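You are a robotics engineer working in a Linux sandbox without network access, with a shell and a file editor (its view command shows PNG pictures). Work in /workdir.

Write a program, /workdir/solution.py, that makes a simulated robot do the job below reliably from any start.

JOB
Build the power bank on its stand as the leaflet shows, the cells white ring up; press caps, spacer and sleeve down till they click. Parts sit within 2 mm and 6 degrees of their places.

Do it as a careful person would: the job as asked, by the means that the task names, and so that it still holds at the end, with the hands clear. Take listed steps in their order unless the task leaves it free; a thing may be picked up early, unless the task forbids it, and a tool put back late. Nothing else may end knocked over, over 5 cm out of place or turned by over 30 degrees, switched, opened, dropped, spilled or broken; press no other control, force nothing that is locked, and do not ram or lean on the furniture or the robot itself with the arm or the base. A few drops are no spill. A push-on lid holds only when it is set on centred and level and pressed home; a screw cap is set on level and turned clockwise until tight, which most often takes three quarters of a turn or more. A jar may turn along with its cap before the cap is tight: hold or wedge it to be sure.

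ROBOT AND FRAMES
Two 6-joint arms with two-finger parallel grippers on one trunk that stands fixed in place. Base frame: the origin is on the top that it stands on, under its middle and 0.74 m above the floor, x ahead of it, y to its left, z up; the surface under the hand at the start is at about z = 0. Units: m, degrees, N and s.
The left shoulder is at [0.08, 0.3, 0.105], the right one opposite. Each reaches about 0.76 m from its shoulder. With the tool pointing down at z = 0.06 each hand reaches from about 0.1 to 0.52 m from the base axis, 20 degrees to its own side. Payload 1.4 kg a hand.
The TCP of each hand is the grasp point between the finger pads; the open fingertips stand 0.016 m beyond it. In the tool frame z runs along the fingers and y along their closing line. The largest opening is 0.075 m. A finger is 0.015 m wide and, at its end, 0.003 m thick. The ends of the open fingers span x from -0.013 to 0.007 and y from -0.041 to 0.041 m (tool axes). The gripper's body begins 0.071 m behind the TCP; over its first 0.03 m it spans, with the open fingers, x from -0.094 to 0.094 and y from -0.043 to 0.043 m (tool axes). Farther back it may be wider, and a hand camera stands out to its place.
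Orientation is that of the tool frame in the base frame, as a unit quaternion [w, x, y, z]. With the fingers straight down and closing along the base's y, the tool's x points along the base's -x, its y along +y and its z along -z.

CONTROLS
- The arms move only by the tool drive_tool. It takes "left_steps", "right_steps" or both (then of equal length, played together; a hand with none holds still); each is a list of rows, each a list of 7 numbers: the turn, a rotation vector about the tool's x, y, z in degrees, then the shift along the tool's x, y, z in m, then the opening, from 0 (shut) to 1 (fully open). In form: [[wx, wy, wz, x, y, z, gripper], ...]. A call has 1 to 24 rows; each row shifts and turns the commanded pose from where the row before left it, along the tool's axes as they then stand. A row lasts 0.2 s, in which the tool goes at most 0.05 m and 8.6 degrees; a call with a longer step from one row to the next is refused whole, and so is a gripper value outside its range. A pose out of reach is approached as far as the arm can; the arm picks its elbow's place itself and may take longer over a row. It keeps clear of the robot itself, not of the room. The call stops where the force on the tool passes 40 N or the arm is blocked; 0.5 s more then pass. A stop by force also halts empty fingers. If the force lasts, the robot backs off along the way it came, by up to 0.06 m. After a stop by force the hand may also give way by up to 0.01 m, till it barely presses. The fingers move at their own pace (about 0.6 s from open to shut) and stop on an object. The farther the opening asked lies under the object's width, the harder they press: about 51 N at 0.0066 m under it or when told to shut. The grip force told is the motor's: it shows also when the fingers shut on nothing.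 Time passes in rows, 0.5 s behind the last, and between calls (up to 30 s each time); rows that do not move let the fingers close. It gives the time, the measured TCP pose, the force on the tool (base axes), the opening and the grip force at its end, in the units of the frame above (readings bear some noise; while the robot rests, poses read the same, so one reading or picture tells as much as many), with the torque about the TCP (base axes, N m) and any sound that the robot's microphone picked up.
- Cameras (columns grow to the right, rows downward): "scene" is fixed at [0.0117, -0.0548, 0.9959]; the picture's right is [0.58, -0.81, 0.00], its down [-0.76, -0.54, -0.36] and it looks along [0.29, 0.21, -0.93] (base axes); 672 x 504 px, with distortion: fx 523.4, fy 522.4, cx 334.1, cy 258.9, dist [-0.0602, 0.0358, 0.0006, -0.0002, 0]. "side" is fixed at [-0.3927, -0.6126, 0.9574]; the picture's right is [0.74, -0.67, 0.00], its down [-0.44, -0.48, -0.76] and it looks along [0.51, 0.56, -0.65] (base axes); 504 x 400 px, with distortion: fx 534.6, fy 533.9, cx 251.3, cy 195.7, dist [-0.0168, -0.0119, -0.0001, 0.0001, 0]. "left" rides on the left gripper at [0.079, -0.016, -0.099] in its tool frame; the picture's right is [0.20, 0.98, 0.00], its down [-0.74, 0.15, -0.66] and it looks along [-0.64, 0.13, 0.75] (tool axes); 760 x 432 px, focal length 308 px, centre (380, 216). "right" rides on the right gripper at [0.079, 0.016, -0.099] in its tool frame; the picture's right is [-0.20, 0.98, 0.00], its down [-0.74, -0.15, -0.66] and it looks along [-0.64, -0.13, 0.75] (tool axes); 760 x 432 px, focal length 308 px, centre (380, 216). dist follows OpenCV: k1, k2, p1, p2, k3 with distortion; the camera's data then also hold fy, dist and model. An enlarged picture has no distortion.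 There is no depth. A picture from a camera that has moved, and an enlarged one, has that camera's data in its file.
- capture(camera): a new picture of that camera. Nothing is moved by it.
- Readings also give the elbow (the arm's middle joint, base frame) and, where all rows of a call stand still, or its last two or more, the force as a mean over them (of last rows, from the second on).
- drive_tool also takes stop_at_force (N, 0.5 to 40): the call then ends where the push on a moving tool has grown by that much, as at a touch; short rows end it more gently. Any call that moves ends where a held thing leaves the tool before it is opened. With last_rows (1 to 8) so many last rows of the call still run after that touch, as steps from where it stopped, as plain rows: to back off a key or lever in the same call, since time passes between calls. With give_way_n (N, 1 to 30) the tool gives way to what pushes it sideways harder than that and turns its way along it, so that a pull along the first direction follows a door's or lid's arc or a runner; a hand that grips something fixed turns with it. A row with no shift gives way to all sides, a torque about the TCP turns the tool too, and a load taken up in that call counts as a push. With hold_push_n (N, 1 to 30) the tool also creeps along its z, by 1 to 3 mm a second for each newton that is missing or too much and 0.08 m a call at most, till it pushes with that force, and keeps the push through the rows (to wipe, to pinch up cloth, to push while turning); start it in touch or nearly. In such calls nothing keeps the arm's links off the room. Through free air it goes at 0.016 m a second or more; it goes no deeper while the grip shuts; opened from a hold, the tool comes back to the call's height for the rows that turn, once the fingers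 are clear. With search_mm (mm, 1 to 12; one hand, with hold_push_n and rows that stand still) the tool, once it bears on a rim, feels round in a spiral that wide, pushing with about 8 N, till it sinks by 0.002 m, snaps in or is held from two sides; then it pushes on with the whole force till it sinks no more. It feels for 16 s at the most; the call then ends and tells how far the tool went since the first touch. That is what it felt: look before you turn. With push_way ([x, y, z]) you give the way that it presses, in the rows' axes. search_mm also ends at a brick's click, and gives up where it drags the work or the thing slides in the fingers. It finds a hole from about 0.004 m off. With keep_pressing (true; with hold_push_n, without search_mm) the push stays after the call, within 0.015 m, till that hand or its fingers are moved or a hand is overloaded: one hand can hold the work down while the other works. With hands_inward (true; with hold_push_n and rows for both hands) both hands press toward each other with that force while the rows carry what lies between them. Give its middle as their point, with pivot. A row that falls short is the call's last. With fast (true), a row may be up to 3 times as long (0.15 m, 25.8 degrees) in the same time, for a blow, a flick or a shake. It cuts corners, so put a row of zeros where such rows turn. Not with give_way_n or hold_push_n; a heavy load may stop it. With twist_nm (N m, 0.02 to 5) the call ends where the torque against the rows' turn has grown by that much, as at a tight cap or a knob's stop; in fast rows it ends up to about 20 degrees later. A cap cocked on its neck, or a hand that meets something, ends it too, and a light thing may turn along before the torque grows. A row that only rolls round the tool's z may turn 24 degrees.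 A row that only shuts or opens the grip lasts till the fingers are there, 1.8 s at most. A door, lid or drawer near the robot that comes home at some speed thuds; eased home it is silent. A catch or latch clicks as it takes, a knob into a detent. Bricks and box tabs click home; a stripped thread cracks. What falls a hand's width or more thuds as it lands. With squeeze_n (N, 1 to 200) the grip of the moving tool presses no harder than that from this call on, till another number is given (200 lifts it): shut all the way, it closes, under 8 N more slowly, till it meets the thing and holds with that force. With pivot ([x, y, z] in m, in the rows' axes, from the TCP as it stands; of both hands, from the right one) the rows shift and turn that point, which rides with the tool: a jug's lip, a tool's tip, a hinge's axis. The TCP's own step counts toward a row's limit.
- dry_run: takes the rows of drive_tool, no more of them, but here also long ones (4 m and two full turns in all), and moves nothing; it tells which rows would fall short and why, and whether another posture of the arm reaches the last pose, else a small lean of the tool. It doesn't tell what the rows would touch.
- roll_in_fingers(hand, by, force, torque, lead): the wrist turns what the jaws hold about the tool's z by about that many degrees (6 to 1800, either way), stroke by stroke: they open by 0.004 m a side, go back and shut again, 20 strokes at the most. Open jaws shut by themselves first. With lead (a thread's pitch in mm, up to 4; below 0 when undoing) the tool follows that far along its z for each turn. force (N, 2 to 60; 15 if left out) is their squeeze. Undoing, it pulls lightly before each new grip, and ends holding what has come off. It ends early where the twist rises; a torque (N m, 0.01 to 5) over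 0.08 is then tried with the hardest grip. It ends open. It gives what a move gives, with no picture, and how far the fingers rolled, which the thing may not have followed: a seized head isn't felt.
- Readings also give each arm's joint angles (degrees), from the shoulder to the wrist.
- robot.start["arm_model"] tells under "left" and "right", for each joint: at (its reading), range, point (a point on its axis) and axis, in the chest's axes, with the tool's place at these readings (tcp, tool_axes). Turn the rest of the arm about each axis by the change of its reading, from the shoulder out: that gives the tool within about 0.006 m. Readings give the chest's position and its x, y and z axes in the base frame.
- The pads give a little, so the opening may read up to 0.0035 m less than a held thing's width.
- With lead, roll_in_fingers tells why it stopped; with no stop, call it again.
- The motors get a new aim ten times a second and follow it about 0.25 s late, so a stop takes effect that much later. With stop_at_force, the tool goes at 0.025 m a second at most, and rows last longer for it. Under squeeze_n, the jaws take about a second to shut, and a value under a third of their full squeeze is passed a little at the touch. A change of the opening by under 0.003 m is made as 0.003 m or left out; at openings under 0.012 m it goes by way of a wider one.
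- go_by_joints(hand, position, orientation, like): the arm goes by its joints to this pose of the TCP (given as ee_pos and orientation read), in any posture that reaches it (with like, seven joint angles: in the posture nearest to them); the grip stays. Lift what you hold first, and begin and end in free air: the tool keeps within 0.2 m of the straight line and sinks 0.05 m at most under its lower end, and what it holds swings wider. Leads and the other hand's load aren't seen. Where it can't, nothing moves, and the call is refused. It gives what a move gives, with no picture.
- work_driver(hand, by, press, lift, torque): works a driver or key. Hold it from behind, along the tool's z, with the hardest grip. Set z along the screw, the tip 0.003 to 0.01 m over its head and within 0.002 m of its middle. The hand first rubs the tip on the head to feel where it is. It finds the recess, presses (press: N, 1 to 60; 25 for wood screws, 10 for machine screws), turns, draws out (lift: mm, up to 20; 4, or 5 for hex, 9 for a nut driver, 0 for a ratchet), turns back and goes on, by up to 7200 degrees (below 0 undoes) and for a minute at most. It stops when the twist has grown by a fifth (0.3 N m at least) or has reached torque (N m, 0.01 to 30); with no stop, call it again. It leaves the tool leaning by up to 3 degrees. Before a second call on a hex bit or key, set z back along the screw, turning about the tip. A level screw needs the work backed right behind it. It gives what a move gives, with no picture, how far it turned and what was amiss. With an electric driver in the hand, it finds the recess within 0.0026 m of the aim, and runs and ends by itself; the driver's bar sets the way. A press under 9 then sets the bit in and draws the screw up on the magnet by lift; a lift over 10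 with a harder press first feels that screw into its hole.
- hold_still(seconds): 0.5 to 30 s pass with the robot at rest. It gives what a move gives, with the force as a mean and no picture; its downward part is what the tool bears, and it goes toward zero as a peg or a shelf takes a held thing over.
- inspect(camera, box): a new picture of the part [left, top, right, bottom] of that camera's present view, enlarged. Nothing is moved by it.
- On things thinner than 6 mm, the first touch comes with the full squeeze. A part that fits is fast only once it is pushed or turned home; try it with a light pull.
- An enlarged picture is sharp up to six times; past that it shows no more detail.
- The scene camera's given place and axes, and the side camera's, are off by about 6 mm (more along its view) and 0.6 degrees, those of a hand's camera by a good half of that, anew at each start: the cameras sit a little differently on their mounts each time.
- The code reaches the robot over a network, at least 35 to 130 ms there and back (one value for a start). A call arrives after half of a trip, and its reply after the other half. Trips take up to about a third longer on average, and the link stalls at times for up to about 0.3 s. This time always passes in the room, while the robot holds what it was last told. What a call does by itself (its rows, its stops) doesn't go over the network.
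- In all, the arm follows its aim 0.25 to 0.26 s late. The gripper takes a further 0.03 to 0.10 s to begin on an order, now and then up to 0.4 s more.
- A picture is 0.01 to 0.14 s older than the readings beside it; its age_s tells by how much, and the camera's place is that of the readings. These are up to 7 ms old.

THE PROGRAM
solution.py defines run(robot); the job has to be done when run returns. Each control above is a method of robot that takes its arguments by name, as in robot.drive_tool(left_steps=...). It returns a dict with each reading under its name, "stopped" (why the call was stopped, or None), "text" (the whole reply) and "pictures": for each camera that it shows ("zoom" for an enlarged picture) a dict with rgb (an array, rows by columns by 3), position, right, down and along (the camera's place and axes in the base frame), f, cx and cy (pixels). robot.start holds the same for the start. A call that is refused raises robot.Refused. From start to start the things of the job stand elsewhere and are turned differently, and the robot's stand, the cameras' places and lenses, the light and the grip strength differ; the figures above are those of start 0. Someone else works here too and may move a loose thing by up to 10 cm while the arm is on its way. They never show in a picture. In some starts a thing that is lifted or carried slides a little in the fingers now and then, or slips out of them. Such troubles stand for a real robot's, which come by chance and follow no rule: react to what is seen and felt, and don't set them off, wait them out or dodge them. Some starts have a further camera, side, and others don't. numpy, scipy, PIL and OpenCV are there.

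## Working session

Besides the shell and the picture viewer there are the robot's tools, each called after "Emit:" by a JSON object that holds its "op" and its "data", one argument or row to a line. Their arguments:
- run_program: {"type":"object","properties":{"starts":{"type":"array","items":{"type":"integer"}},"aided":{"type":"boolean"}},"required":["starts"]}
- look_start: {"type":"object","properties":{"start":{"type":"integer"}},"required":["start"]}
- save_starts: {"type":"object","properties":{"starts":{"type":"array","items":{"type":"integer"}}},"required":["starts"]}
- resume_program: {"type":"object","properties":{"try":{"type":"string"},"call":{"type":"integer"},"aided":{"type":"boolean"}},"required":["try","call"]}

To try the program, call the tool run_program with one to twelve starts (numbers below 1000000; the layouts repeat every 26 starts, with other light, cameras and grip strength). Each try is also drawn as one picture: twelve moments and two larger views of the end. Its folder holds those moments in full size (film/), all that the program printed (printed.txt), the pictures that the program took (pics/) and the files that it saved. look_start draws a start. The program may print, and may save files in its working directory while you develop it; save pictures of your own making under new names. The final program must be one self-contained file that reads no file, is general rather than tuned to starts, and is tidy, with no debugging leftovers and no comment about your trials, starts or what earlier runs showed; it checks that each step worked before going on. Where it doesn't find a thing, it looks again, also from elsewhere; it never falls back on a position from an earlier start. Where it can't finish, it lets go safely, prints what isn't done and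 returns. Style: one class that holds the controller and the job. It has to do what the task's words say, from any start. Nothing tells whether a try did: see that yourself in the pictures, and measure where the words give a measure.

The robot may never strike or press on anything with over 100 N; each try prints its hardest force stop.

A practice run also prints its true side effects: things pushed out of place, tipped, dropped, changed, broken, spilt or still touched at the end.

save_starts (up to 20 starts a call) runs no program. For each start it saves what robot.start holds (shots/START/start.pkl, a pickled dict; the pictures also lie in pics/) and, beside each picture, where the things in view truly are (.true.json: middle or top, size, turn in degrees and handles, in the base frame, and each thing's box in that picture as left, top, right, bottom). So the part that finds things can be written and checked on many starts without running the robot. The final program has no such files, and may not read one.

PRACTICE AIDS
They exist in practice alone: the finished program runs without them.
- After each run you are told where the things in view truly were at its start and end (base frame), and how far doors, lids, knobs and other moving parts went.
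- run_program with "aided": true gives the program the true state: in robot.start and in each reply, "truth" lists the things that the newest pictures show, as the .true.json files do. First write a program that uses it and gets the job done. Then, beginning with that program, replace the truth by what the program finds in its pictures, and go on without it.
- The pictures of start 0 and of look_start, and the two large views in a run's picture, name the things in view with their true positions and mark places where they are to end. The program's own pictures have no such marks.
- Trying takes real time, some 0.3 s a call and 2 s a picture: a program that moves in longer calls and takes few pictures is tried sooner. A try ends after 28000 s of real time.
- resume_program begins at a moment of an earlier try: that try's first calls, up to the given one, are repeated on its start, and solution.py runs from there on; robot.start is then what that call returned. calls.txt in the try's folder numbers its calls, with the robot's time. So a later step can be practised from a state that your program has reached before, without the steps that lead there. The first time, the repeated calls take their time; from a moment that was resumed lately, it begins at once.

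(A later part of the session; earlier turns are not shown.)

```bash
cd /workdir; wc -l src/*.py
```

```text
   129 src/a_geom.py
    82 src/b_arm.py
    54 src/c_shapes.py
   393 src/d_vision.py
   108 src/e_room.py
   202 src/f_job.py
   692 src/g_class.py
   220 src/h_plan.py
   556 src/i_handle.py
  2436 total
```

```bash
cd /workdir; cat src/g_class.py
```

```text
class Trouble(Exception):
    """A step has not worked."""


class PowerBankBuilder:
    """Keeps one Kalman estimate of the arms' errors, the cameras and the parts, and builds by it."""

    def __init__(self, robot):
        self.robot, self.reading = robot, robot.start
        self.cov, self.nodes = np.zeros((0, 0)), []
        self.hands = [self.new_hand(name) for name in BASES]
        self.scene = self.new_camera('scene', None, spread(7, 7, 12, 0.7, 0.7, 0.7))
        self.things = [self.new_node(kind, None, None, np.eye(6), shape=MODELS[kind], part=PARTS[kind], seat=None,
                                     last=None, tried=[], strayed=False) for kind in SEARCH_ORDER]
        self.stand = self.things[0]
        self.stand.seat = np.eye(4)
        self.heights, self.cards = np.full(COLUMNS.shape[:2], np.inf), np.zeros(COLUMNS.shape[:2], bool)
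        self.field, self.clicks, self.failures, self.attempt, self.caution = None, 0, [], None, 0.004
        self.setbacks = (Trouble, robot.Refused, np.linalg.LinAlgError)

    # ------------------------------------------------------------ the estimate

    def new_node(self, kind, parent, pose, cov, **more):
        node = Record(kind=kind, parent=parent, pose=pose, slot=slice(len(self.cov), len(self.cov) + len(cov)), **more)
        self.cov = block_diag(self.cov, cov)
        self.nodes.append(node)
        return node

    def new_hand(self, name):
        """A hand's errors are a lasting offset and a passing play for each joint."""
        hand = self.new_node('hand', None, None, np.diag(np.r_[OFFSETS, np.full(6, PLAY)] ** 2), name=name,
                             base=BASES[name], error=np.zeros((2, 6)), read=self.joints(name),
                             sag=np.zeros(6), friction=FRICTION, lag_cov=np.tile(np.diag([0.5 * DEG, 0.15 * DEG]) ** 2, (6, 1, 1)), opening=OPEN, held=None, anchored=False)
        hand.aim = hand.read
        hand.camera = self.new_camera(name, hand, spread(4, 4, 4, 0.4, 0.4, 0.4))
        return hand

    def new_camera(self, name, parent, cov):
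        picture = self.robot.start['pictures'][name]
        gain = table_gain(picture['rgb'])
        return self.new_node('camera', parent, inv(self.pose(parent)) @ camera_pose(picture), cov, name=name,
                             gain=np.ones(3) if gain is None else gain, f=picture['f'],
                             centre=np.array([picture['cx'], picture['cy']]), size=np.array(picture['rgb'].shape[1::-1]))

    def pose(self, node):
        if node is None:
            return np.eye(4)
        if node.kind == 'hand':
            return forward(node.base, node.read + node.error.sum(0))
        return self.pose(node.parent) @ node.pose

    def rates(self, node):
        """How a node moves, in its own axes, with each error of the estimate."""
        if node is None:
            return np.zeros((6, len(self.cov)))
        rates = self.rates(node.parent)
        if node.kind == 'hand':
            rates[:, node.slot] = np.tile(jacobian(node.base, node.read + node.error.sum(0)), 2)
        else:
            rates = adjoint(inv(node.pose)) @ rates
            rates[:, node.slot] += np.eye(6)
        return rates

    def relative(self, a, b):
        """The pose of b in the axes of a, and its rates."""
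        Z = inv(self.pose(a)) @ self.pose(b)
        return Z, self.rates(b) - adjoint(inv(Z)) @ self.rates(a)

    def doubt(self, a, b):
        """How far from its estimate b may well be, as seen from a."""
        H = self.relative(a, b)[1][:3]
        return np.sqrt(np.trace(H @ self.cov @ H.T))

    def update(self, H, information, pull):
        PH = self.cov @ H.T
        gain = PH @ np.linalg.inv(np.eye(len(H)) + information @ H @ PH)
        self.cov = self.cov - gain @ information @ PH.T
        self.cov = (self.cov + self.cov.T) / 2
        change = gain @ pull
        for node in self.nodes:
            if node.kind == 'hand':
                node.error = node.error + change[node.slot].reshape(2, 6)
            elif node.pose is not None:
                node.pose = nudge(node.pose, change[node.slot])

    def expect(self, a, b, X, *sigma):
        """Takes it as measured that b has the pose X in the axes of a."""
        Z, H = self.relative(a, b)
        information = np.linalg.inv(spread(*sigma))
        self.update(H, information, information @ offset(Z, X))

    def restart(self, node, parent, pose, cov):
        node.parent, node.pose = parent, pose
        self.cov[node.slot], self.cov[:, node.slot] = 0, 0
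        self.cov[node.slot, node.slot] = cov

    def redefine(self, node, parent, pose, H):
        T = np.eye(len(self.cov))
        T[node.slot] = H
        node.parent, node.pose, self.cov = parent, pose, T @ self.cov @ T.T

    def attach(self, node, parent):
        self.redefine(node, parent, *self.relative(parent, node))

    def loosen(self, node, cov):
        self.cov[node.slot, node.slot] += cov

    def found(self, *kinds):
        return [t for t in self.things if t.pose is not None and (not kinds or t.kind in kinds)]

    def distance(self, thing, points):
        return prism_distance(self.pose(thing), thing.shape.high, thing.shape.high[2], points)

    def built(self, *kinds):
        return [t for t in self.found(*kinds) if t.seat is not None]

    # ------------------------------------------------------------ seeing

    def photograph(self, camera, things=()):
        """All of a camera's view, or the part of it that shows the given things."""
        low, high = np.zeros(2), camera.size
        if things:
            where = np.vstack([pixels(camera, apply(self.relative(camera, t)[0], t.shape.corners)) for t in things])
            where = np.clip(where, 0, camera.size)
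            half = camera.size / 2 * np.clip(np.max((np.ptp(where, axis=0) + 40) / camera.size), 0.25 if camera.parent else 0.17, 1)
            middle = np.clip((where.min(0) + where.max(0)) / 2, half, camera.size - half)
            low, high = middle - half, middle + half
        picture = self.robot.inspect(camera=camera.name, box=np.r_[low, high].tolist())['pictures']['zoom']
        gain = table_gain(picture['rgb'])
        camera.gain = camera.gain if gain is None else gain
        return Record(image=picture['rgb'] * camera.gain.astype(np.float32), f=picture['f'], camera=camera,
                      centre=np.array([picture['cx'], picture['cy']]) - 0.5,
                      fingers=[(inv(camera.pose), jaws(self.width(camera.parent)), 1.0 * MM)] if camera.parent else [])

    def overview(self):
        """A sharp view from the scene camera."""
        whole = self.robot.capture(camera='scene')['pictures']['scene']
        tile = self.scene.size / 3
        boxes = [np.clip(np.r_[tile * at - 3, tile * np.add(at, 1) + 3], 0, np.tile(self.scene.size, 2))
                 for at in itertools.product(range(3), repeat=2)]
        view = mosaic(whole, [self.robot.inspect(camera='scene', box=b.tolist())['pictures']['zoom'] for b in boxes], 3)
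        view.camera, view.fingers = self.scene, []
        self.loosen(self.scene, spread(0.5, 0.5, 0.5, 0.03, 0.03, 0.03))
        return view

    def kept(self, view):
        """Ties a hand's view to the place where it was taken, so that it still serves after the hand has moved."""
        node = self.new_node('camera', view.camera, np.eye(4), STILL)
        self.attach(node, None)
        view.camera = node
        return view

    def blockers(self, view, thing, Z):
        """The fingers and the things that may stand before the given one in the view."""
        def extent(X, shape):
            middle = apply(X, (shape.low + shape.high) / 2)
            return unit(middle), np.arcsin(min(np.linalg.norm(shape.high - shape.low) / 2 / np.linalg.norm(middle), 1))

        way, size = extent(Z, thing.shape)
        blockers, to_camera = list(view.fingers), inv(self.pose(view.camera))
        for other in self.found():
            Y = to_camera @ self.pose(other)
            other_way, other_size = extent(Y, other.shape)
            open_to_view = other is thing or other is self.stand or (other.kind, thing.kind) == ('foot cap', 'plate')
            if not open_to_view and way @ other_way > np.cos(size + other_size):
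                blockers.append((Y, other.shape, 0.5 * MM))
        return blockers

    def absorb(self, view, thing, fit):
        Z, H = self.relative(view.camera, thing)
        slop = spread(0.1, 0.1, 0.15, 0.3, 0.3, 100) if thing.kind == 'cell' else spread(0.1, 0.1, 0.15, 0.2, 0.1, 0.1)
        soften = np.linalg.inv((5 if thing.kind in ('stand', 'holder') else 1) * np.eye(6) + fit.information @ slop)
        self.update(H, soften @ fit.information, soften @ (fit.information @ offset(Z, fit.pose) + fit.pull))

    def measure(self, view, thing, moved):
        """The fit of a thing in the view, where enough of it shows."""
        Z, H = self.relative(view.camera, thing)
        if not np.any(inside(view, pixels(view, apply(Z, thing.shape.corners)))):
            return None
        prior = 1.5 * (H @ self.cov @ H.T + moved) + spread(0.4, 0.4, 0.4, 0.3, 0.3, 0.3)
        fit = fit_pose(view, Z, thing.shape, prior, self.blockers(view, thing, Z))
        self.note('observe', view, thing, Z, fit, fit is not None and fit.match > 0.6)
        if fit and np.trace(prior[:3, :3]) > 0.016 ** 2:
            return fit if fit.match + min(fit.share, 0.75) / 2 > 1.13 else None
        return fit if fit and (fit.share >= 0.15 or fit.count >= 25 and fit.match > 0.8) else None

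    def observe(self, view, thing, least=0.6, moves=(STILL,)):
        """Corrects the estimate by how the thing shows in the view, and tells whether it does. It may have
        moved by any of the given spreads, but each wider one has to fit clearly better."""
        best = None
        for moved in moves:
            fit = self.measure(view, thing, moved) if least < 1 else None
            if fit and fit.match >= least:
                best, least = (fit, moved), fit.match
            least += 0.1
        if best:
            self.loosen(thing, best[1])
            self.absorb(view, thing, best[0])
        return best is not None

    def study_fingers(self, hand):
        """Finds where the camera sits on the hand, from the fingertips in its view."""
        shape = jaws(self.width(hand))
        tips = self.new_node('tips', hand, np.eye(4), STILL, shape=model(shape.bodies[:2]))
        for things in ([], [tips]):
            view = self.photograph(hand.camera, things)
            Z, H = self.relative(hand.camera, hand)
            fit = fit_pose(view, Z, shape, 1.5 * H @ self.cov @ H.T + spread(0.3, 0.3, 0.3, 0.1, 0.1, 0.1))
            if fit and fit.match > 0.85:
                self.absorb(view, hand, fit)

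    def read_label(self, view, sleeve):
        """Gives the sleeve the axes in which its label, a little nearer to the top end, fits best."""
        Z = self.relative(view.camera, sleeve)[0]
        fits = [fit_pose(view, Z @ end, sleeve.shape, spread(2, 2, 2, 1, 1, 1), view.fingers) for end in ENDS]
        self.note('label', [fit and round(fit.match, 2) for fit in fits])
        self.relabel(sleeve, ENDS[np.argmax([fit.match if fit else 0 for fit in fits])])

    def read_ends(self, views, cell):
        """Turns the cell's axes over where its white ring shows at the other end, and tells whether it does."""
        upright, overturned = (sum(cell_end(view, self.relative(view.camera, cell)[0] @ twin) for view in views)
                               for twin in cell.part.twins)
        self.note('ends', upright, overturned)
        if overturned > upright:
            self.relabel(cell, cell.part.twins[1])
        return overturned > upright

    def candidates(self, view, thing):
        """Fits of the thing at the places where its colour shows, each with a score."""
        eye, part, shape = self.pose(view.camera), thing.part, thing.shape
        rests = part.rests if thing.kind == 'sleeve' else [part.waits]
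        found = []
        for rest in rests:
            upright = rest[2, 2] > 0.7
            spin = 0.01 if thing.kind == 'cell' and upright else 5
            sigma = (5, 5, 7, 0.7, 0.7, spin) if view.camera is self.scene else (6, 6, 10, 2.5, 2.5, spin)
            places = likely_places(coarsened(view), eye, thing.kind, rest, SEARCH_ORDER.count(thing.kind) + 3)
            for X in (place @ flip @ rest for place in places for flip in FLIPS[:2 - upright]):
                fit = None if self.taken(X, shape) else fit_pose(view, inv(eye) @ X, shape, level_spread(X, *sigma), view.fingers)
                if fit:
                    found.append(Record(view=view, fit=fit, place=X, score=fit.match * min(1, fit.share / 0.7)))
        return found

    def taken(self, X, shape):
        """Whether a known thing or the robot itself is where the shape would be."""
        middle = apply(X, (shape.low + shape.high) / 2)
        return (any(self.distance(t, middle) < 0.012 for t in self.found())
                or any(prism_distance(Y, (r, r), height, middle) < 0.003 for Y, r, height in FIXTURES))

    def search(self, views):
        """Looks for the missing things in the views."""
        options, unseen = {}, []
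        for thing in (t for t in self.things if t.pose is None and t.last is None):
            if thing.kind not in options:
                options[thing.kind] = sorted((c for view in views for c in self.candidates(view, thing) if c.score > 0.62),
                                             key=lambda c: c.score + 0.1 * (c.view.camera is self.scene))
            while options[thing.kind] and thing.pose is None:
                best = options[thing.kind].pop()
                eye = self.pose(best.view.camera)
                X = eye @ best.fit.pose
                way = X[:3, 3] - eye[:3, 3]
                rest = flat(*(eye[:3, 3] + way * (best.place[2, 3] - eye[2, 3]) / way[2]),
                            yaw_of(X @ inv(best.place))) @ frame(best.place[:3, :3])
                if not self.taken(rest, thing.shape):
                    self.restart(thing, None, rest, STILL)
                    self.unsure(thing, 40, 2.5 if thing.kind == 'bridge' else 0.4, 0.3, 10)
                    self.absorb(best.view, thing, best.fit)
                    self.note('adopt', best.view, thing, best.fit.pose, best.fit, True)
                    unseen += [(view, thing) for view in views if view is not best.view and not self.observe(view, thing, 0.85)]
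        for view, thing in unseen:
            self.observe(view, thing, 0.7)

    def carve(self, view):
        """Notes as free whatever the view looks through on its way to the table or a known thing."""
        eye = self.pose(view.camera)
        coarse = coarsened(view)
        ground = cv2.morphologyEx(coloured(coarse, 'table', 'card').astype(np.uint8), cv2.MORPH_OPEN, np.ones((3, 3), np.uint8))
        for thing in self.found():
            if view.camera is self.scene or thing.part.thin:
                ground |= silhouette(coarse, inv(eye) @ self.pose(thing), thing.shape, 0.006)
< truncated lines 283-423 >
...]
        for hand in self.close_views(thing):
            wide.append(self.kept(self.photograph(hand.camera)))
            for other in self.found('stand', 'holder'):
                if other is not thing:
                    self.observe(wide[-1], other, 0.8)
            poses = likely_poses(self.sights(wide + views, thing), shape, thing.part.rests, region, 0.004)[:3]
            if poses[0][1] > 0.03:
                self.restart(thing, None, poses[0][0], STILL)
            close.append(self.kept(self.photograph(hand.camera, [thing])))
        self.note('closeup', thing, wide, close, views, [X for X, _ in poses])
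        return self.identify(thing, [X for X, _ in poses], close)

    def track_down(self, thing, views):
        """Finds a thing that may lie anyhow: roughly by its colour, then by its edges."""
        for X in self.leads(thing, views):
            try:
                if self.examine(thing, X, views):
                    thing.last = None
                    return
            except Trouble as trouble:
                print(f'{thing.kind}: {trouble}')
                self.let_go()
            thing.pose = None

    def in_place(self, thing, overview):
        """Whether a fitted part still sits in its seat, as far as the overview or else a look from close by shows."""
        if self.observe(overview, thing, 0.8):
            return True
        for hand in self.close_views(thing):
            self.observe(self.photograph(hand.camera), self.stand)
            fit = self.measure(self.photograph(hand.camera, [thing]), thing, STILL)
            if fit is None or fit.match > 0.6 or fit.share < 0.3:
                return True
        return False

    def stack_height(self):
        return max(t.seat[2, 3] + t.shape.high[2] for t in self.built())

    # ------------------------------------------------------------ moving

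    def joints(self, name):
        angles = np.array(self.reading[name + '_joint angles'])[[0, 1, 3, 4, 5, 6]]
        return (angles - [0, 0, 90, 0, 90, 0]) * SIGNS[name] * DEG

    def width(self, hand):
        return self.reading[hand.name + '_width']

    def take_reading(self, reading):
        """A joint that has turned has a new play, and its offset has changed a little."""
        self.reading = reading
        self.clicks += reading['text'].count('snap')
        for hand in self.hands:
            read = self.joints(hand.name)
            travel, hand.read = np.abs(read - hand.read), read
            stays = np.exp(-travel / (0.6 * DEG))
            keep = np.ones(len(self.cov))
            keep[hand.slot] = np.r_[np.ones(6), stays]
            self.cov *= np.outer(keep, keep)
            hand.error[1] *= stays
            drift = DRIFT ** 2 * (travel + 0.5 * travel[1:4].sum())
            self.loosen(hand, np.diag(np.r_[drift, PLAY ** 2 * (1 - stays ** 2)]))

    def anchor(self, hand):
        """Makes the present pose the commanded one, from which all rows are counted."""
        aim = hand.read
        X = forward(hand.base, aim)
        self.take_reading(self.robot.go_by_joints(hand=hand.name, position=X[:3, 3].tolist(),
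                                                  orientation=np.roll(Rotation.from_matrix(X[:3, :3]).as_quat(), 1).tolist(),
                                                  like=list(self.reading[hand.name + '_joint angles'])))
        hand.aim, hand.anchored = aim, True

    def send(self, hand, aims, **options):
        """Leads the arm's command through the given joint angles. Close to the robot's body it asks first."""
        path = [hand.aim]
        for goal in aims:
            count = next(n for n in itertools.count(2) if np.all(strides(hand.base, np.linspace(path[-1], goal, n)) <= 1.05))
            path += list(np.linspace(path[-1], goal, count)[1:])
        for first in range(0, len(path) - 1, 24):
            stretch = np.array(path[first:first + 25])
            rows = {hand.name + '_steps': [[*(d[3:] / DEG).tolist(), *d[:3].tolist(), hand.opening / OPEN]
                                           for d in steps(hand.base, stretch)]}
            if hand.anchored and body_room(hand, stretch).min() < 0.015 and 'fall short' in self.robot.dry_run(**rows)['text']:
                self.caution += 0.004
                raise Trouble(f'the {hand.name} arm would meet the robot')
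            self.take_reading(self.robot.drive_tool(**rows, **options))
            if self.reading['stopped'] or 'out of reach' in self.reading['text']:
                hand.aim, hand.anchored = hand.read, False
                if 'left the tool' in self.reading['text'] and hand.held:
                    self.lose(hand)
                raise Trouble(f'the {hand.name} arm was stopped: {self.reading["stopped"] or "out of reach"}')
            hand.aim = stretch[-1]

    def follow(self, hand, goals, scatter=2.0, **options):
        """Leads each joint through the goals, ahead of them by the angle that its friction takes. What is
        missed at the end corrects the tracked command and the friction, unless scatter is None (in touch)."""
        goals = np.array(goals)
        still = np.abs(goals - hand.read).max(0) < 0.06 * DEG
        aims, at, side, run, total = [], hand.read, np.zeros(6), np.zeros(6), 0
        for goal in goals:
            way = np.where(still | (np.abs(goal - at) < 1e-6), side, np.sign(goal - at))
            run, total = np.abs(goal - at) + run * (way == side), total + np.abs(goal - at).max()
            at, side = goal, way
            aims.append(np.clip(goal + hand.sag + hand.friction * side, *LIMITS))
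        trail = np.array([hand.aim] + aims)
        try:
            self.send(hand, aims, **options)
            if scatter and strides(hand.base, [hand.read, goals[-1]]).max() > 0.8:
                raise Trouble(f'the {hand.name} arm is blocked')
        except Trouble:
            if 'left the tool' not in self.reading['text']:
                self.send(hand, trail[max(np.abs(trail - hand.read).sum(1).argmin() - 1, 0)::-1])
            raise
        hand.lag_cov += np.diag([0.2 * DEG, 0.12 * DEG]) ** 2 * total
        if scatter:
            rates = np.c_[np.ones(6), side] * (run > 0.8 * DEG)[:, None]
            PH = np.einsum('jab,jb->ja', hand.lag_cov, rates)
            gain = PH / (np.sum(PH * rates, 1) + (scatter * SCATTER) ** 2)[:, None]
            change = gain * np.clip(goals[-1] - hand.read, -2 * DEG, 2 * DEG)[:, None]
            hand.lag_cov -= gain[:, :, None] * PH[:, None]
            hand.sag = np.clip(hand.sag + change[:, 0], -3.5 * DEG, 3.5 * DEG)
            hand.friction = np.clip(hand.friction + change[:, 1], 0.3 * FRICTION, 2 * FRICTION)

    def move(self, hand, stops, pace=1.0, **options):
        """Turns the joints to each stop in turn, easing in and out."""
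        goals = [hand.read]
        for stop in stops:
            count = int(strides(hand.base, np.linspace(goals[-1], stop, 5)).sum(0).max() * 1.6 / pace) + 2
            goals += list(goals[-1] + np.outer(eased(count), stop - goals[-1]))
        self.follow(hand, goals[1:], **options)

    def glide(self, hand, X, speed=0.03, **options):
        """Takes the tool along a straight line to the pose X."""
        start = self.pose(hand)
        d = offset(start, X)
        count = int(max(np.linalg.norm(d[:3]), 0.15 * np.linalg.norm(d[3:])) / speed / 0.2) + 3
        self.follow(hand, [self.posture(hand, nudge(start, t * d)) for t in eased(count)], **options)

    def approach(self, hand, goal):
        """Brings the joints that are off the goal to it, slowly and always from the same side."""
        back = BACK * (np.abs(goal - hand.read) > 1e-9)
        start = np.maximum(goal - back, LIMITS[0])
        self.follow(hand, [*(hand.read + np.outer(eased(3 + int(np.abs(start - hand.read).max() / (3 * DEG))), start - hand.read)),
                           *(goal + np.outer(np.linspace(1, 0, 10) ** 2, start - goal))], 1.0)

    def lower(self, hand, X, within):
        """Takes the tool straight down to the pose X, and mends its height with the shoulder."""
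        self.glide(hand, X, 0.02)
        for _ in range(7):
            miss = offset(X, self.pose(hand))
            self.note('lowered', miss)
            high = self.pose(hand)[2, 3] - X[2, 3]
            if abs(miss[0]) > 3.5 * MM or abs(miss[1]) > 2.5 * MM:
                self.glide(hand, frame(p=0.008 * upward(X)) @ X)
                self.glide(hand, X, 0.01)
            elif abs(high) > within:
                self.approach(hand, hand.read + SHOULDER_ONLY * high / self.reach(hand))
            else:
                return

    def reach(self, hand):
        """The shoulder's lever."""
        return np.linalg.norm(self.pose(hand)[:2, 3] - hand.base[:2]) - SHOULDER[0]

    def give(self, hand):
        """How far the command has to lie under what the tool bears on for a push of a few newtons."""
        return np.clip(0.07 * self.reach(hand) ** 2, 0.004, 0.012)

    def grip(self, hand, opening, **options):
        hand.opening = float(np.clip(opening, 0, OPEN))
        self.send(hand, [hand.aim], **options)

    def posture(self, hand, X):
        """The joint readings that bring the tool to the pose X, or as near to it as they can. Where a joint
        is at its limit, the place of the fingertips counts for more than their direction."""
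        inward = unit((hand.base - X[:3, 3]) * [1, 1, 0] - EZ * max(X[2, 3] - 0.2, 0))
        while np.isnan(q := inverse(hand.base, X)).any():
            X = frame(p=0.01 * inward) @ X
            if not inward @ (hand.base - X[:3, 3]) > 0:
                raise Trouble('a pose is out of reach')
        error, weights = hand.error.sum(0), np.diag([1, 1, 1, 0.03, 0.03, 0.03]) @ adjoint(shift(z=-TIP))
        low, high = np.maximum(LIMITS[0] + DEG + error, np.minimum(q, STRETCHED)), LIMITS[1] - DEG + error
        for _ in range(0 if np.all(q == q.clip(low, high)) else 4):
            q = q.clip(low, high)
            A = weights @ jacobian(hand.base, q) * ((q > low) & (q < high))
            q = q + np.linalg.solve(A.T @ A + 1e-4 * np.eye(6), A.T @ weights @ offset(forward(hand.base, q), X))
        return q.clip(low, high) - error

    def stance(self, hand, bearing, radius=0.2, lean=3):
        """The folded arm, its hand over everything on the table."""
        return inverse(hand.base, flat(*hand.base, bearing) @ shift(radius, 0, 0.165) @ turn(EY, -lean * DEG) @ DOWN)

    def room(self):
        if self.field is None:
            self.field = distance_field(self.heights)
        return self.field

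    def clearance(self, hand, q, near=(), width=None):
        """The room that the arm has to spare in each posture. The fingers may touch the near things. With
        a width, it is that of the empty hand, so wide open, when the other arm is out of the way."""
        q, carried = np.nan_to_num(q), hand_balls(hand, width or max(hand.opening, self.width(hand)))
        if hand.held and not width:
            carried = np.vstack([carried, load_balls(hand.held.pose, hand.held.shape)])
        centres, radii, spare = arm_balls(hand.base, q + hand.error.sum(0), carried)
        gaps = np.minimum(room_distance(self.room(), centres) + 0.005, centres[..., 2] + 0.01 * (radii < 0.004))
        for X, radius, height in FIXTURES:
            own = (np.arange(len(radii)) >= len(carried)) & np.allclose(X[:3, 3], hand.base)
            gaps = np.minimum(gaps, prism_distance(X, (radius, radius), height, centres) - np.minimum(radii, 0.015) + own)
        for thing in self.found():
            if all(thing is not h.held for h in self.hands):
                exempt = (radii < 0.015) * any(thing is t for t in near)
                gaps = np.minimum(gaps, self.distance(thing, centres) + exempt)
        if not width:
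            mate = self.mate(hand)
            for centre, radius, _ in zip(*arm_balls(mate.base, mate.read + mate.error.sum(0), ROUGH_HAND)):
                gaps = np.minimum(gaps, np.linalg.norm(centres - centre, axis=-1) - radius - 0.02)
        return np.minimum((gaps - radii - spare).min(-1), body_room(hand, q + hand.sag) - self.caution)

    def mate(self, hand):
        return self.hands[hand is self.hands[0]]

    def route(self, hand, goal):
        """Stops on a clear way to the goal: lifted and drawn in as far as the things on the way demand."""
        def lifted(q):
            X = forward(hand.base, q + hand.error.sum(0))
            inward = unit((hand.base - X[:3, 3]) * [1, 1, 0])
            room = max(np.linalg.norm(X[:2, 3] - hand.base[:2]) - 0.2, -0.1)
            return [q] + [self.posture(hand, frame(p=EZ * up + inward * min(back, room)) @ X)
                          for up in (0.03, 0.06, 0.1, 0.15, 0.2) for back in (0, 0.06, 0.14, 0.3) if back < 2 * up]

        ends = np.array([hand.read, goal])
        tips, slim = forward(hand.base, ends)[:, :3, 3], np.minimum(self.clearance(hand, ends), 0.02)

        def spare(a, b):
            q = np.linspace(a, b, int(np.abs(b - a).max() / (4 * DEG)) + 3)
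            away = np.linalg.norm(forward(hand.base, q)[:, None, :3, 3] - tips, axis=2)
            wanted = np.minimum(slim - 0.003 + 0.12 * away, 0.022).min(1)
            return min((self.clearance(hand, q) - wanted).min(), 0)

        def length(a, b):
            return np.abs((b - a) * [2, 3, 2, 1, 1, 0.7]).max() + 0.1 * (a is not b)

        starts, finishes = ([(q, spare(end, q) if k else 0) for k, q in enumerate(lifted(end))] for end in ends)
        ways = sorted(itertools.product(starts, finishes), key=lambda w: (
            length(starts[0][0], w[0][0]) + length(w[0][0], w[1][0]) + length(w[1][0], finishes[0][0])))
        best, stops = -np.inf, None
        for (a, room_a), (b, room_b) in ways:
            if min(room_a, room_b) > best and (room := min(room_a, room_b, spare(a, b))) > best:
                best, stops = room, [a, b, goal]
            if best == 0:
                break
        self.note('route', hand, best, stops)
        return [q for q, before in zip(stops, [hand.read] + stops) if np.abs(q - before).max() > 1e-9], best

    def travel(self, hand, goal):
        if not hand.anchored and self.clearance(hand, hand.read) > 0.008:
            self.anchor(hand)
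        stops, room = self.route(hand, goal)
        if room < -0.015:
            raise Trouble(f'the {hand.name} arm has no clear way')
        if stops:
            self.move(hand, stops, 0.3 if room < -0.004 else 0.8 if hand.held else 1.0)

    def park(self, hand, outward=60):
        """Folds the arm and swings it outward by so many degrees, or as near to that as there is room."""
        stances = np.array([self.stance(hand, np.sign(hand.base[1]) * a * DEG) for a in np.linspace(outward, 0, 5)])
        best = stances[np.minimum(self.clearance(hand, stances, width=OPEN), 0.03).argmax()]
        if np.abs(best - hand.read).max() > 3 * DEG:
            self.travel(hand, best)
```

```bash
cd /workdir; sed -n 280,428p src/g_class.py
```

```text
        for thing in self.found():
            if view.camera is self.scene or thing.part.thin:
                ground |= silhouette(coarse, inv(eye) @ self.pose(thing), thing.shape, 0.006)
        ground = cv2.morphologyEx(ground, cv2.MORPH_CLOSE, np.ones((7, 7), np.uint8))
        self.heights = np.minimum(self.heights, free_heights(coarse, eye, ground > 0))
        if view.camera is self.scene:
            self.cards |= lookup(coarse, coloured(coarse, 'card'), apply(inv(eye), FEET))
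        for thing in self.found():
            X, height = self.pose(thing), thing.shape.high[2]
            self.heights[prism_distance(X, thing.shape.high, height, FEET + EZ * apply(X, EZ * height / 2)[2]) < 0.012] = 0
        self.field = None

    def survey(self):
        """Folds the arms and finds the parts and the free room."""
        views = []
        for hand in self.hands:
            bearing = hand.read[0]
            self.anchor(hand)
            self.move(hand, [self.stance(hand, bearing, 0.32, 10), self.stance(hand, bearing)])
            self.study_fingers(hand)
        for bearings in ((0, 45), (20, 60)):
            for inward in bearings:
                for hand in self.hands:
                    self.move(hand, [self.stance(hand, -np.sign(hand.base[1]) * inward * DEG)])
                views += [self.kept(self.photograph(hand.camera)) for hand in self.hands] + [self.overview()]
            self.search(views)
            if all(t.pose is not None for t in self.things if t.kind != 'holder'):
                break
        if self.stand.pose is None:
            raise Trouble('the stand is not in sight')
        for view in views:
            if self.doubt(view.camera, self.stand) < 0.008:
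                self.carve(view)

    # ------------------------------------------------------------ things that have fallen or were moved

    def miss(self, thing):
        """Notes that a thing is no longer where it was."""
        thing.last = apply(self.pose(thing), thing.shape.middle)
        self.note('LOST', thing, thing.last)
        thing.pose, thing.seat, thing.strayed = None, None, True

    def gone(self, view, thing):
        """Whether bare ground shows in the view where the thing should be."""
        shown = silhouette(coarsened(view), self.relative(view.camera, thing)[0], thing.shape, 0)
        bare = coloured(coarsened(view), 'table', 'card')[shown]
        return len(bare) > 50 and bare.mean() > (0.7 if thing.part.thin and thing.part.seats else 0.35)

    def sights(self, views, thing):
        """Each view with its camera's pose and its votes for the missing thing."""
        alike = next((kinds for kinds in LOOKALIKES if thing.kind in kinds), [thing.kind])
        sights = []
        for view in views:
            eye, coarse = self.pose(view.camera), coarsened(view)
            shapes = [(inv(eye) @ self.pose(other), other.shape) for other in self.found(*alike) if other is not thing]
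            shapes += [(X, Record(corners=points)) for X, fingers, _ in view.fingers for points, _ in fingers.bodies if 'fingers' in alike]
            explained = np.zeros(coarse.image.shape[:2], bool)
            for X, shape in shapes:
                explained |= silhouette(coarse, X, shape, 0.003)
            sights.append((coarse, eye, colour_votes(coarse, thing.kind, explained, coarse.f / eye[2, 3])))
        return sights

    def close_views(self, thing):
        """Takes a hand to two places over the thing, from which it sees two sides of it at a slant."""
        eyes = np.array([(PEEKS @ hand.camera.pose)[:, :3, 3] for hand in self.hands])
        costs = excess(52 * DEG - np.arccos(unit(eyes)[..., 2]), (5 if thing.kind == 'dust cap' else 15) * DEG)
        costs += 3 * min(len(thing.tried), 3) * np.random.default_rng(len(thing.tried)).random(costs.shape)
        for _ in range(2):
            middle = apply(self.pose(thing), thing.shape.middle) + EZ * 0.3 * max(thing.shape.high[2] - 0.02, 0)
            X, lines = frame(p=middle) @ PEEKS, middle + np.multiply.outer(np.linspace(0.1, 0.6, 10), eyes)
            screened = np.any([self.distance(other, lines) < 0.008 for other in self.found() if other is not thing], (0, 1))
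            total = self.crowding(X, 0, self.strain(X, 0) + costs + 15 * screened, [], OPEN)
            if total.min() > 70:
                raise Trouble('a place cannot be seen from close by')
            h, k = np.unravel_index(total.argmin(), total.shape)
            hand = self.hands[h]
            hand.opening = OPEN
            self.park(self.mate(hand))
            self.travel(hand, self.posture(hand, X[k]))
            costs += 30 * np.exp(-np.sum((eyes - eyes[h, k]) ** 2, -1) / 0.09 ** 2)
            costs[1 - h] += 5
            yield hand

    def identify(self, thing, poses, views):
        """Gives the thing the pose that explains the most edges in the views: one of the given ones, either way
        up, or a rest on the table at their place. In doubt it rests, and upright."""
        def suppose(X, tilt):
            A = adjoint(shift(*thing.shape.middle) @ frame(X[:3, :3].T))
            self.restart(thing, None, X, A @ spread(4, 4, 4, tilt, tilt, 5) @ A.T)

        def rated(X, tilt):
            suppose(X, tilt)
            option = Record(pose=X, tilt=tilt, fitted=X, match=0, least=1, score=0)
            for view in views:
                if fit := self.measure(view, thing, STILL):
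                    option.score += fit.count * max(2 * fit.match - 1, 0) * (1.2 if X[2, 2] > 0.7 else 1) * (1.1 if tilt == 1 else 1)
                    option.least = min(option.least, fit.match)
                    if (match := fit.match * min(fit.share / 0.6, 1)) > option.match:
                        option.match, option.fitted = match, self.pose(view.camera) @ fit.pose
            return option

        twins = thing.part.twins
        options = [rated(X @ twin, 6) for X in poses for twin in twins] + [rated(X, 1) for X in laid(thing.part, poses[0])]
        for option in sorted(options, key=lambda option: option.score)[-2:]:
            options += [rated(option.fitted @ twin, 3) for twin in twins]
        self.note('identify', thing, ' '.join('%d%s:%d/%d' % (tilt_of(o.pose) / DEG, 'r' * (o.tilt == 1), o.score, o.match * 100) for o in options))
        best = max(options, key=lambda option: option.score)
        suppose(best.pose, best.tilt)
        if best.match < 0.7 or best.least < 0.55 or not any([self.observe(view, thing) for view in views]):
            return False
        if thing.kind == 'cell':
            self.read_ends(views, thing)
        X = self.pose(thing)
        lowest = apply(X, thing.shape.corners)[:, 2].min()
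        if lowest < 3 * MM:
            self.update(X[2:3, :3] @ self.rates(thing)[:3], np.eye(1) / (0.5 * MM) ** 2, [-lowest / (0.5 * MM) ** 2])
        return True

    def leads(self, thing, views):
        """Rough poses of the missing thing: first the least tried, and of those the ones near its last place."""
        def best(region):
            return [X for X, merit in likely_poses(sights, thing.shape, thing.part.rests, region, 0.05)[:3] if merit > 0.06]

        def tries(X, places):
            return sum(np.linalg.norm((apply(X, thing.shape.middle) - place)[:2]) < 0.03 for place in places)

        sights, everywhere = self.sights(views, thing), np.c_[BENCH, [0, 0.03 + self.stack_height()]]
        poses, before = best(everywhere), len(thing.tried)
        if thing.last is not None:
            near = np.clip(thing.last + [[-0.13, -0.13, -1], [0.13, 0.13, 0.02]], *everywhere)
            poses = (best(near) or [shift(*thing.last[:2])]) + poses
        for X in sorted(poses, key=lambda X: tries(X, thing.tried)):
            middle = apply(X, thing.shape.middle)
            fresh = tries(X, thing.tried) < 3 and not tries(X, thing.tried[before:])
            if fresh and room_distance(self.room(), middle[None] + 0.04 * EZ) > 0:
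                self.note('rough', thing, middle)
                yield X
                thing.tried.append(middle)

    def examine(self, thing, X, views):
        """Looks from close by whether the thing lies near the pose X."""
        shape, wide, close = thing.shape, [], []
        self.restart(thing, None, X, STILL)
        region = np.c_[apply(X, shape.middle)[:2] + [[-0.08], [0.08]], [0, 0.03 + self.stack_height()]]
        for hand in self.close_views(thing):
            wide.append(self.kept(self.photograph(hand.camera)))
            for other in self.found('stand', 'holder'):
                if other is not thing:
                    self.observe(wide[-1], other, 0.8)
```

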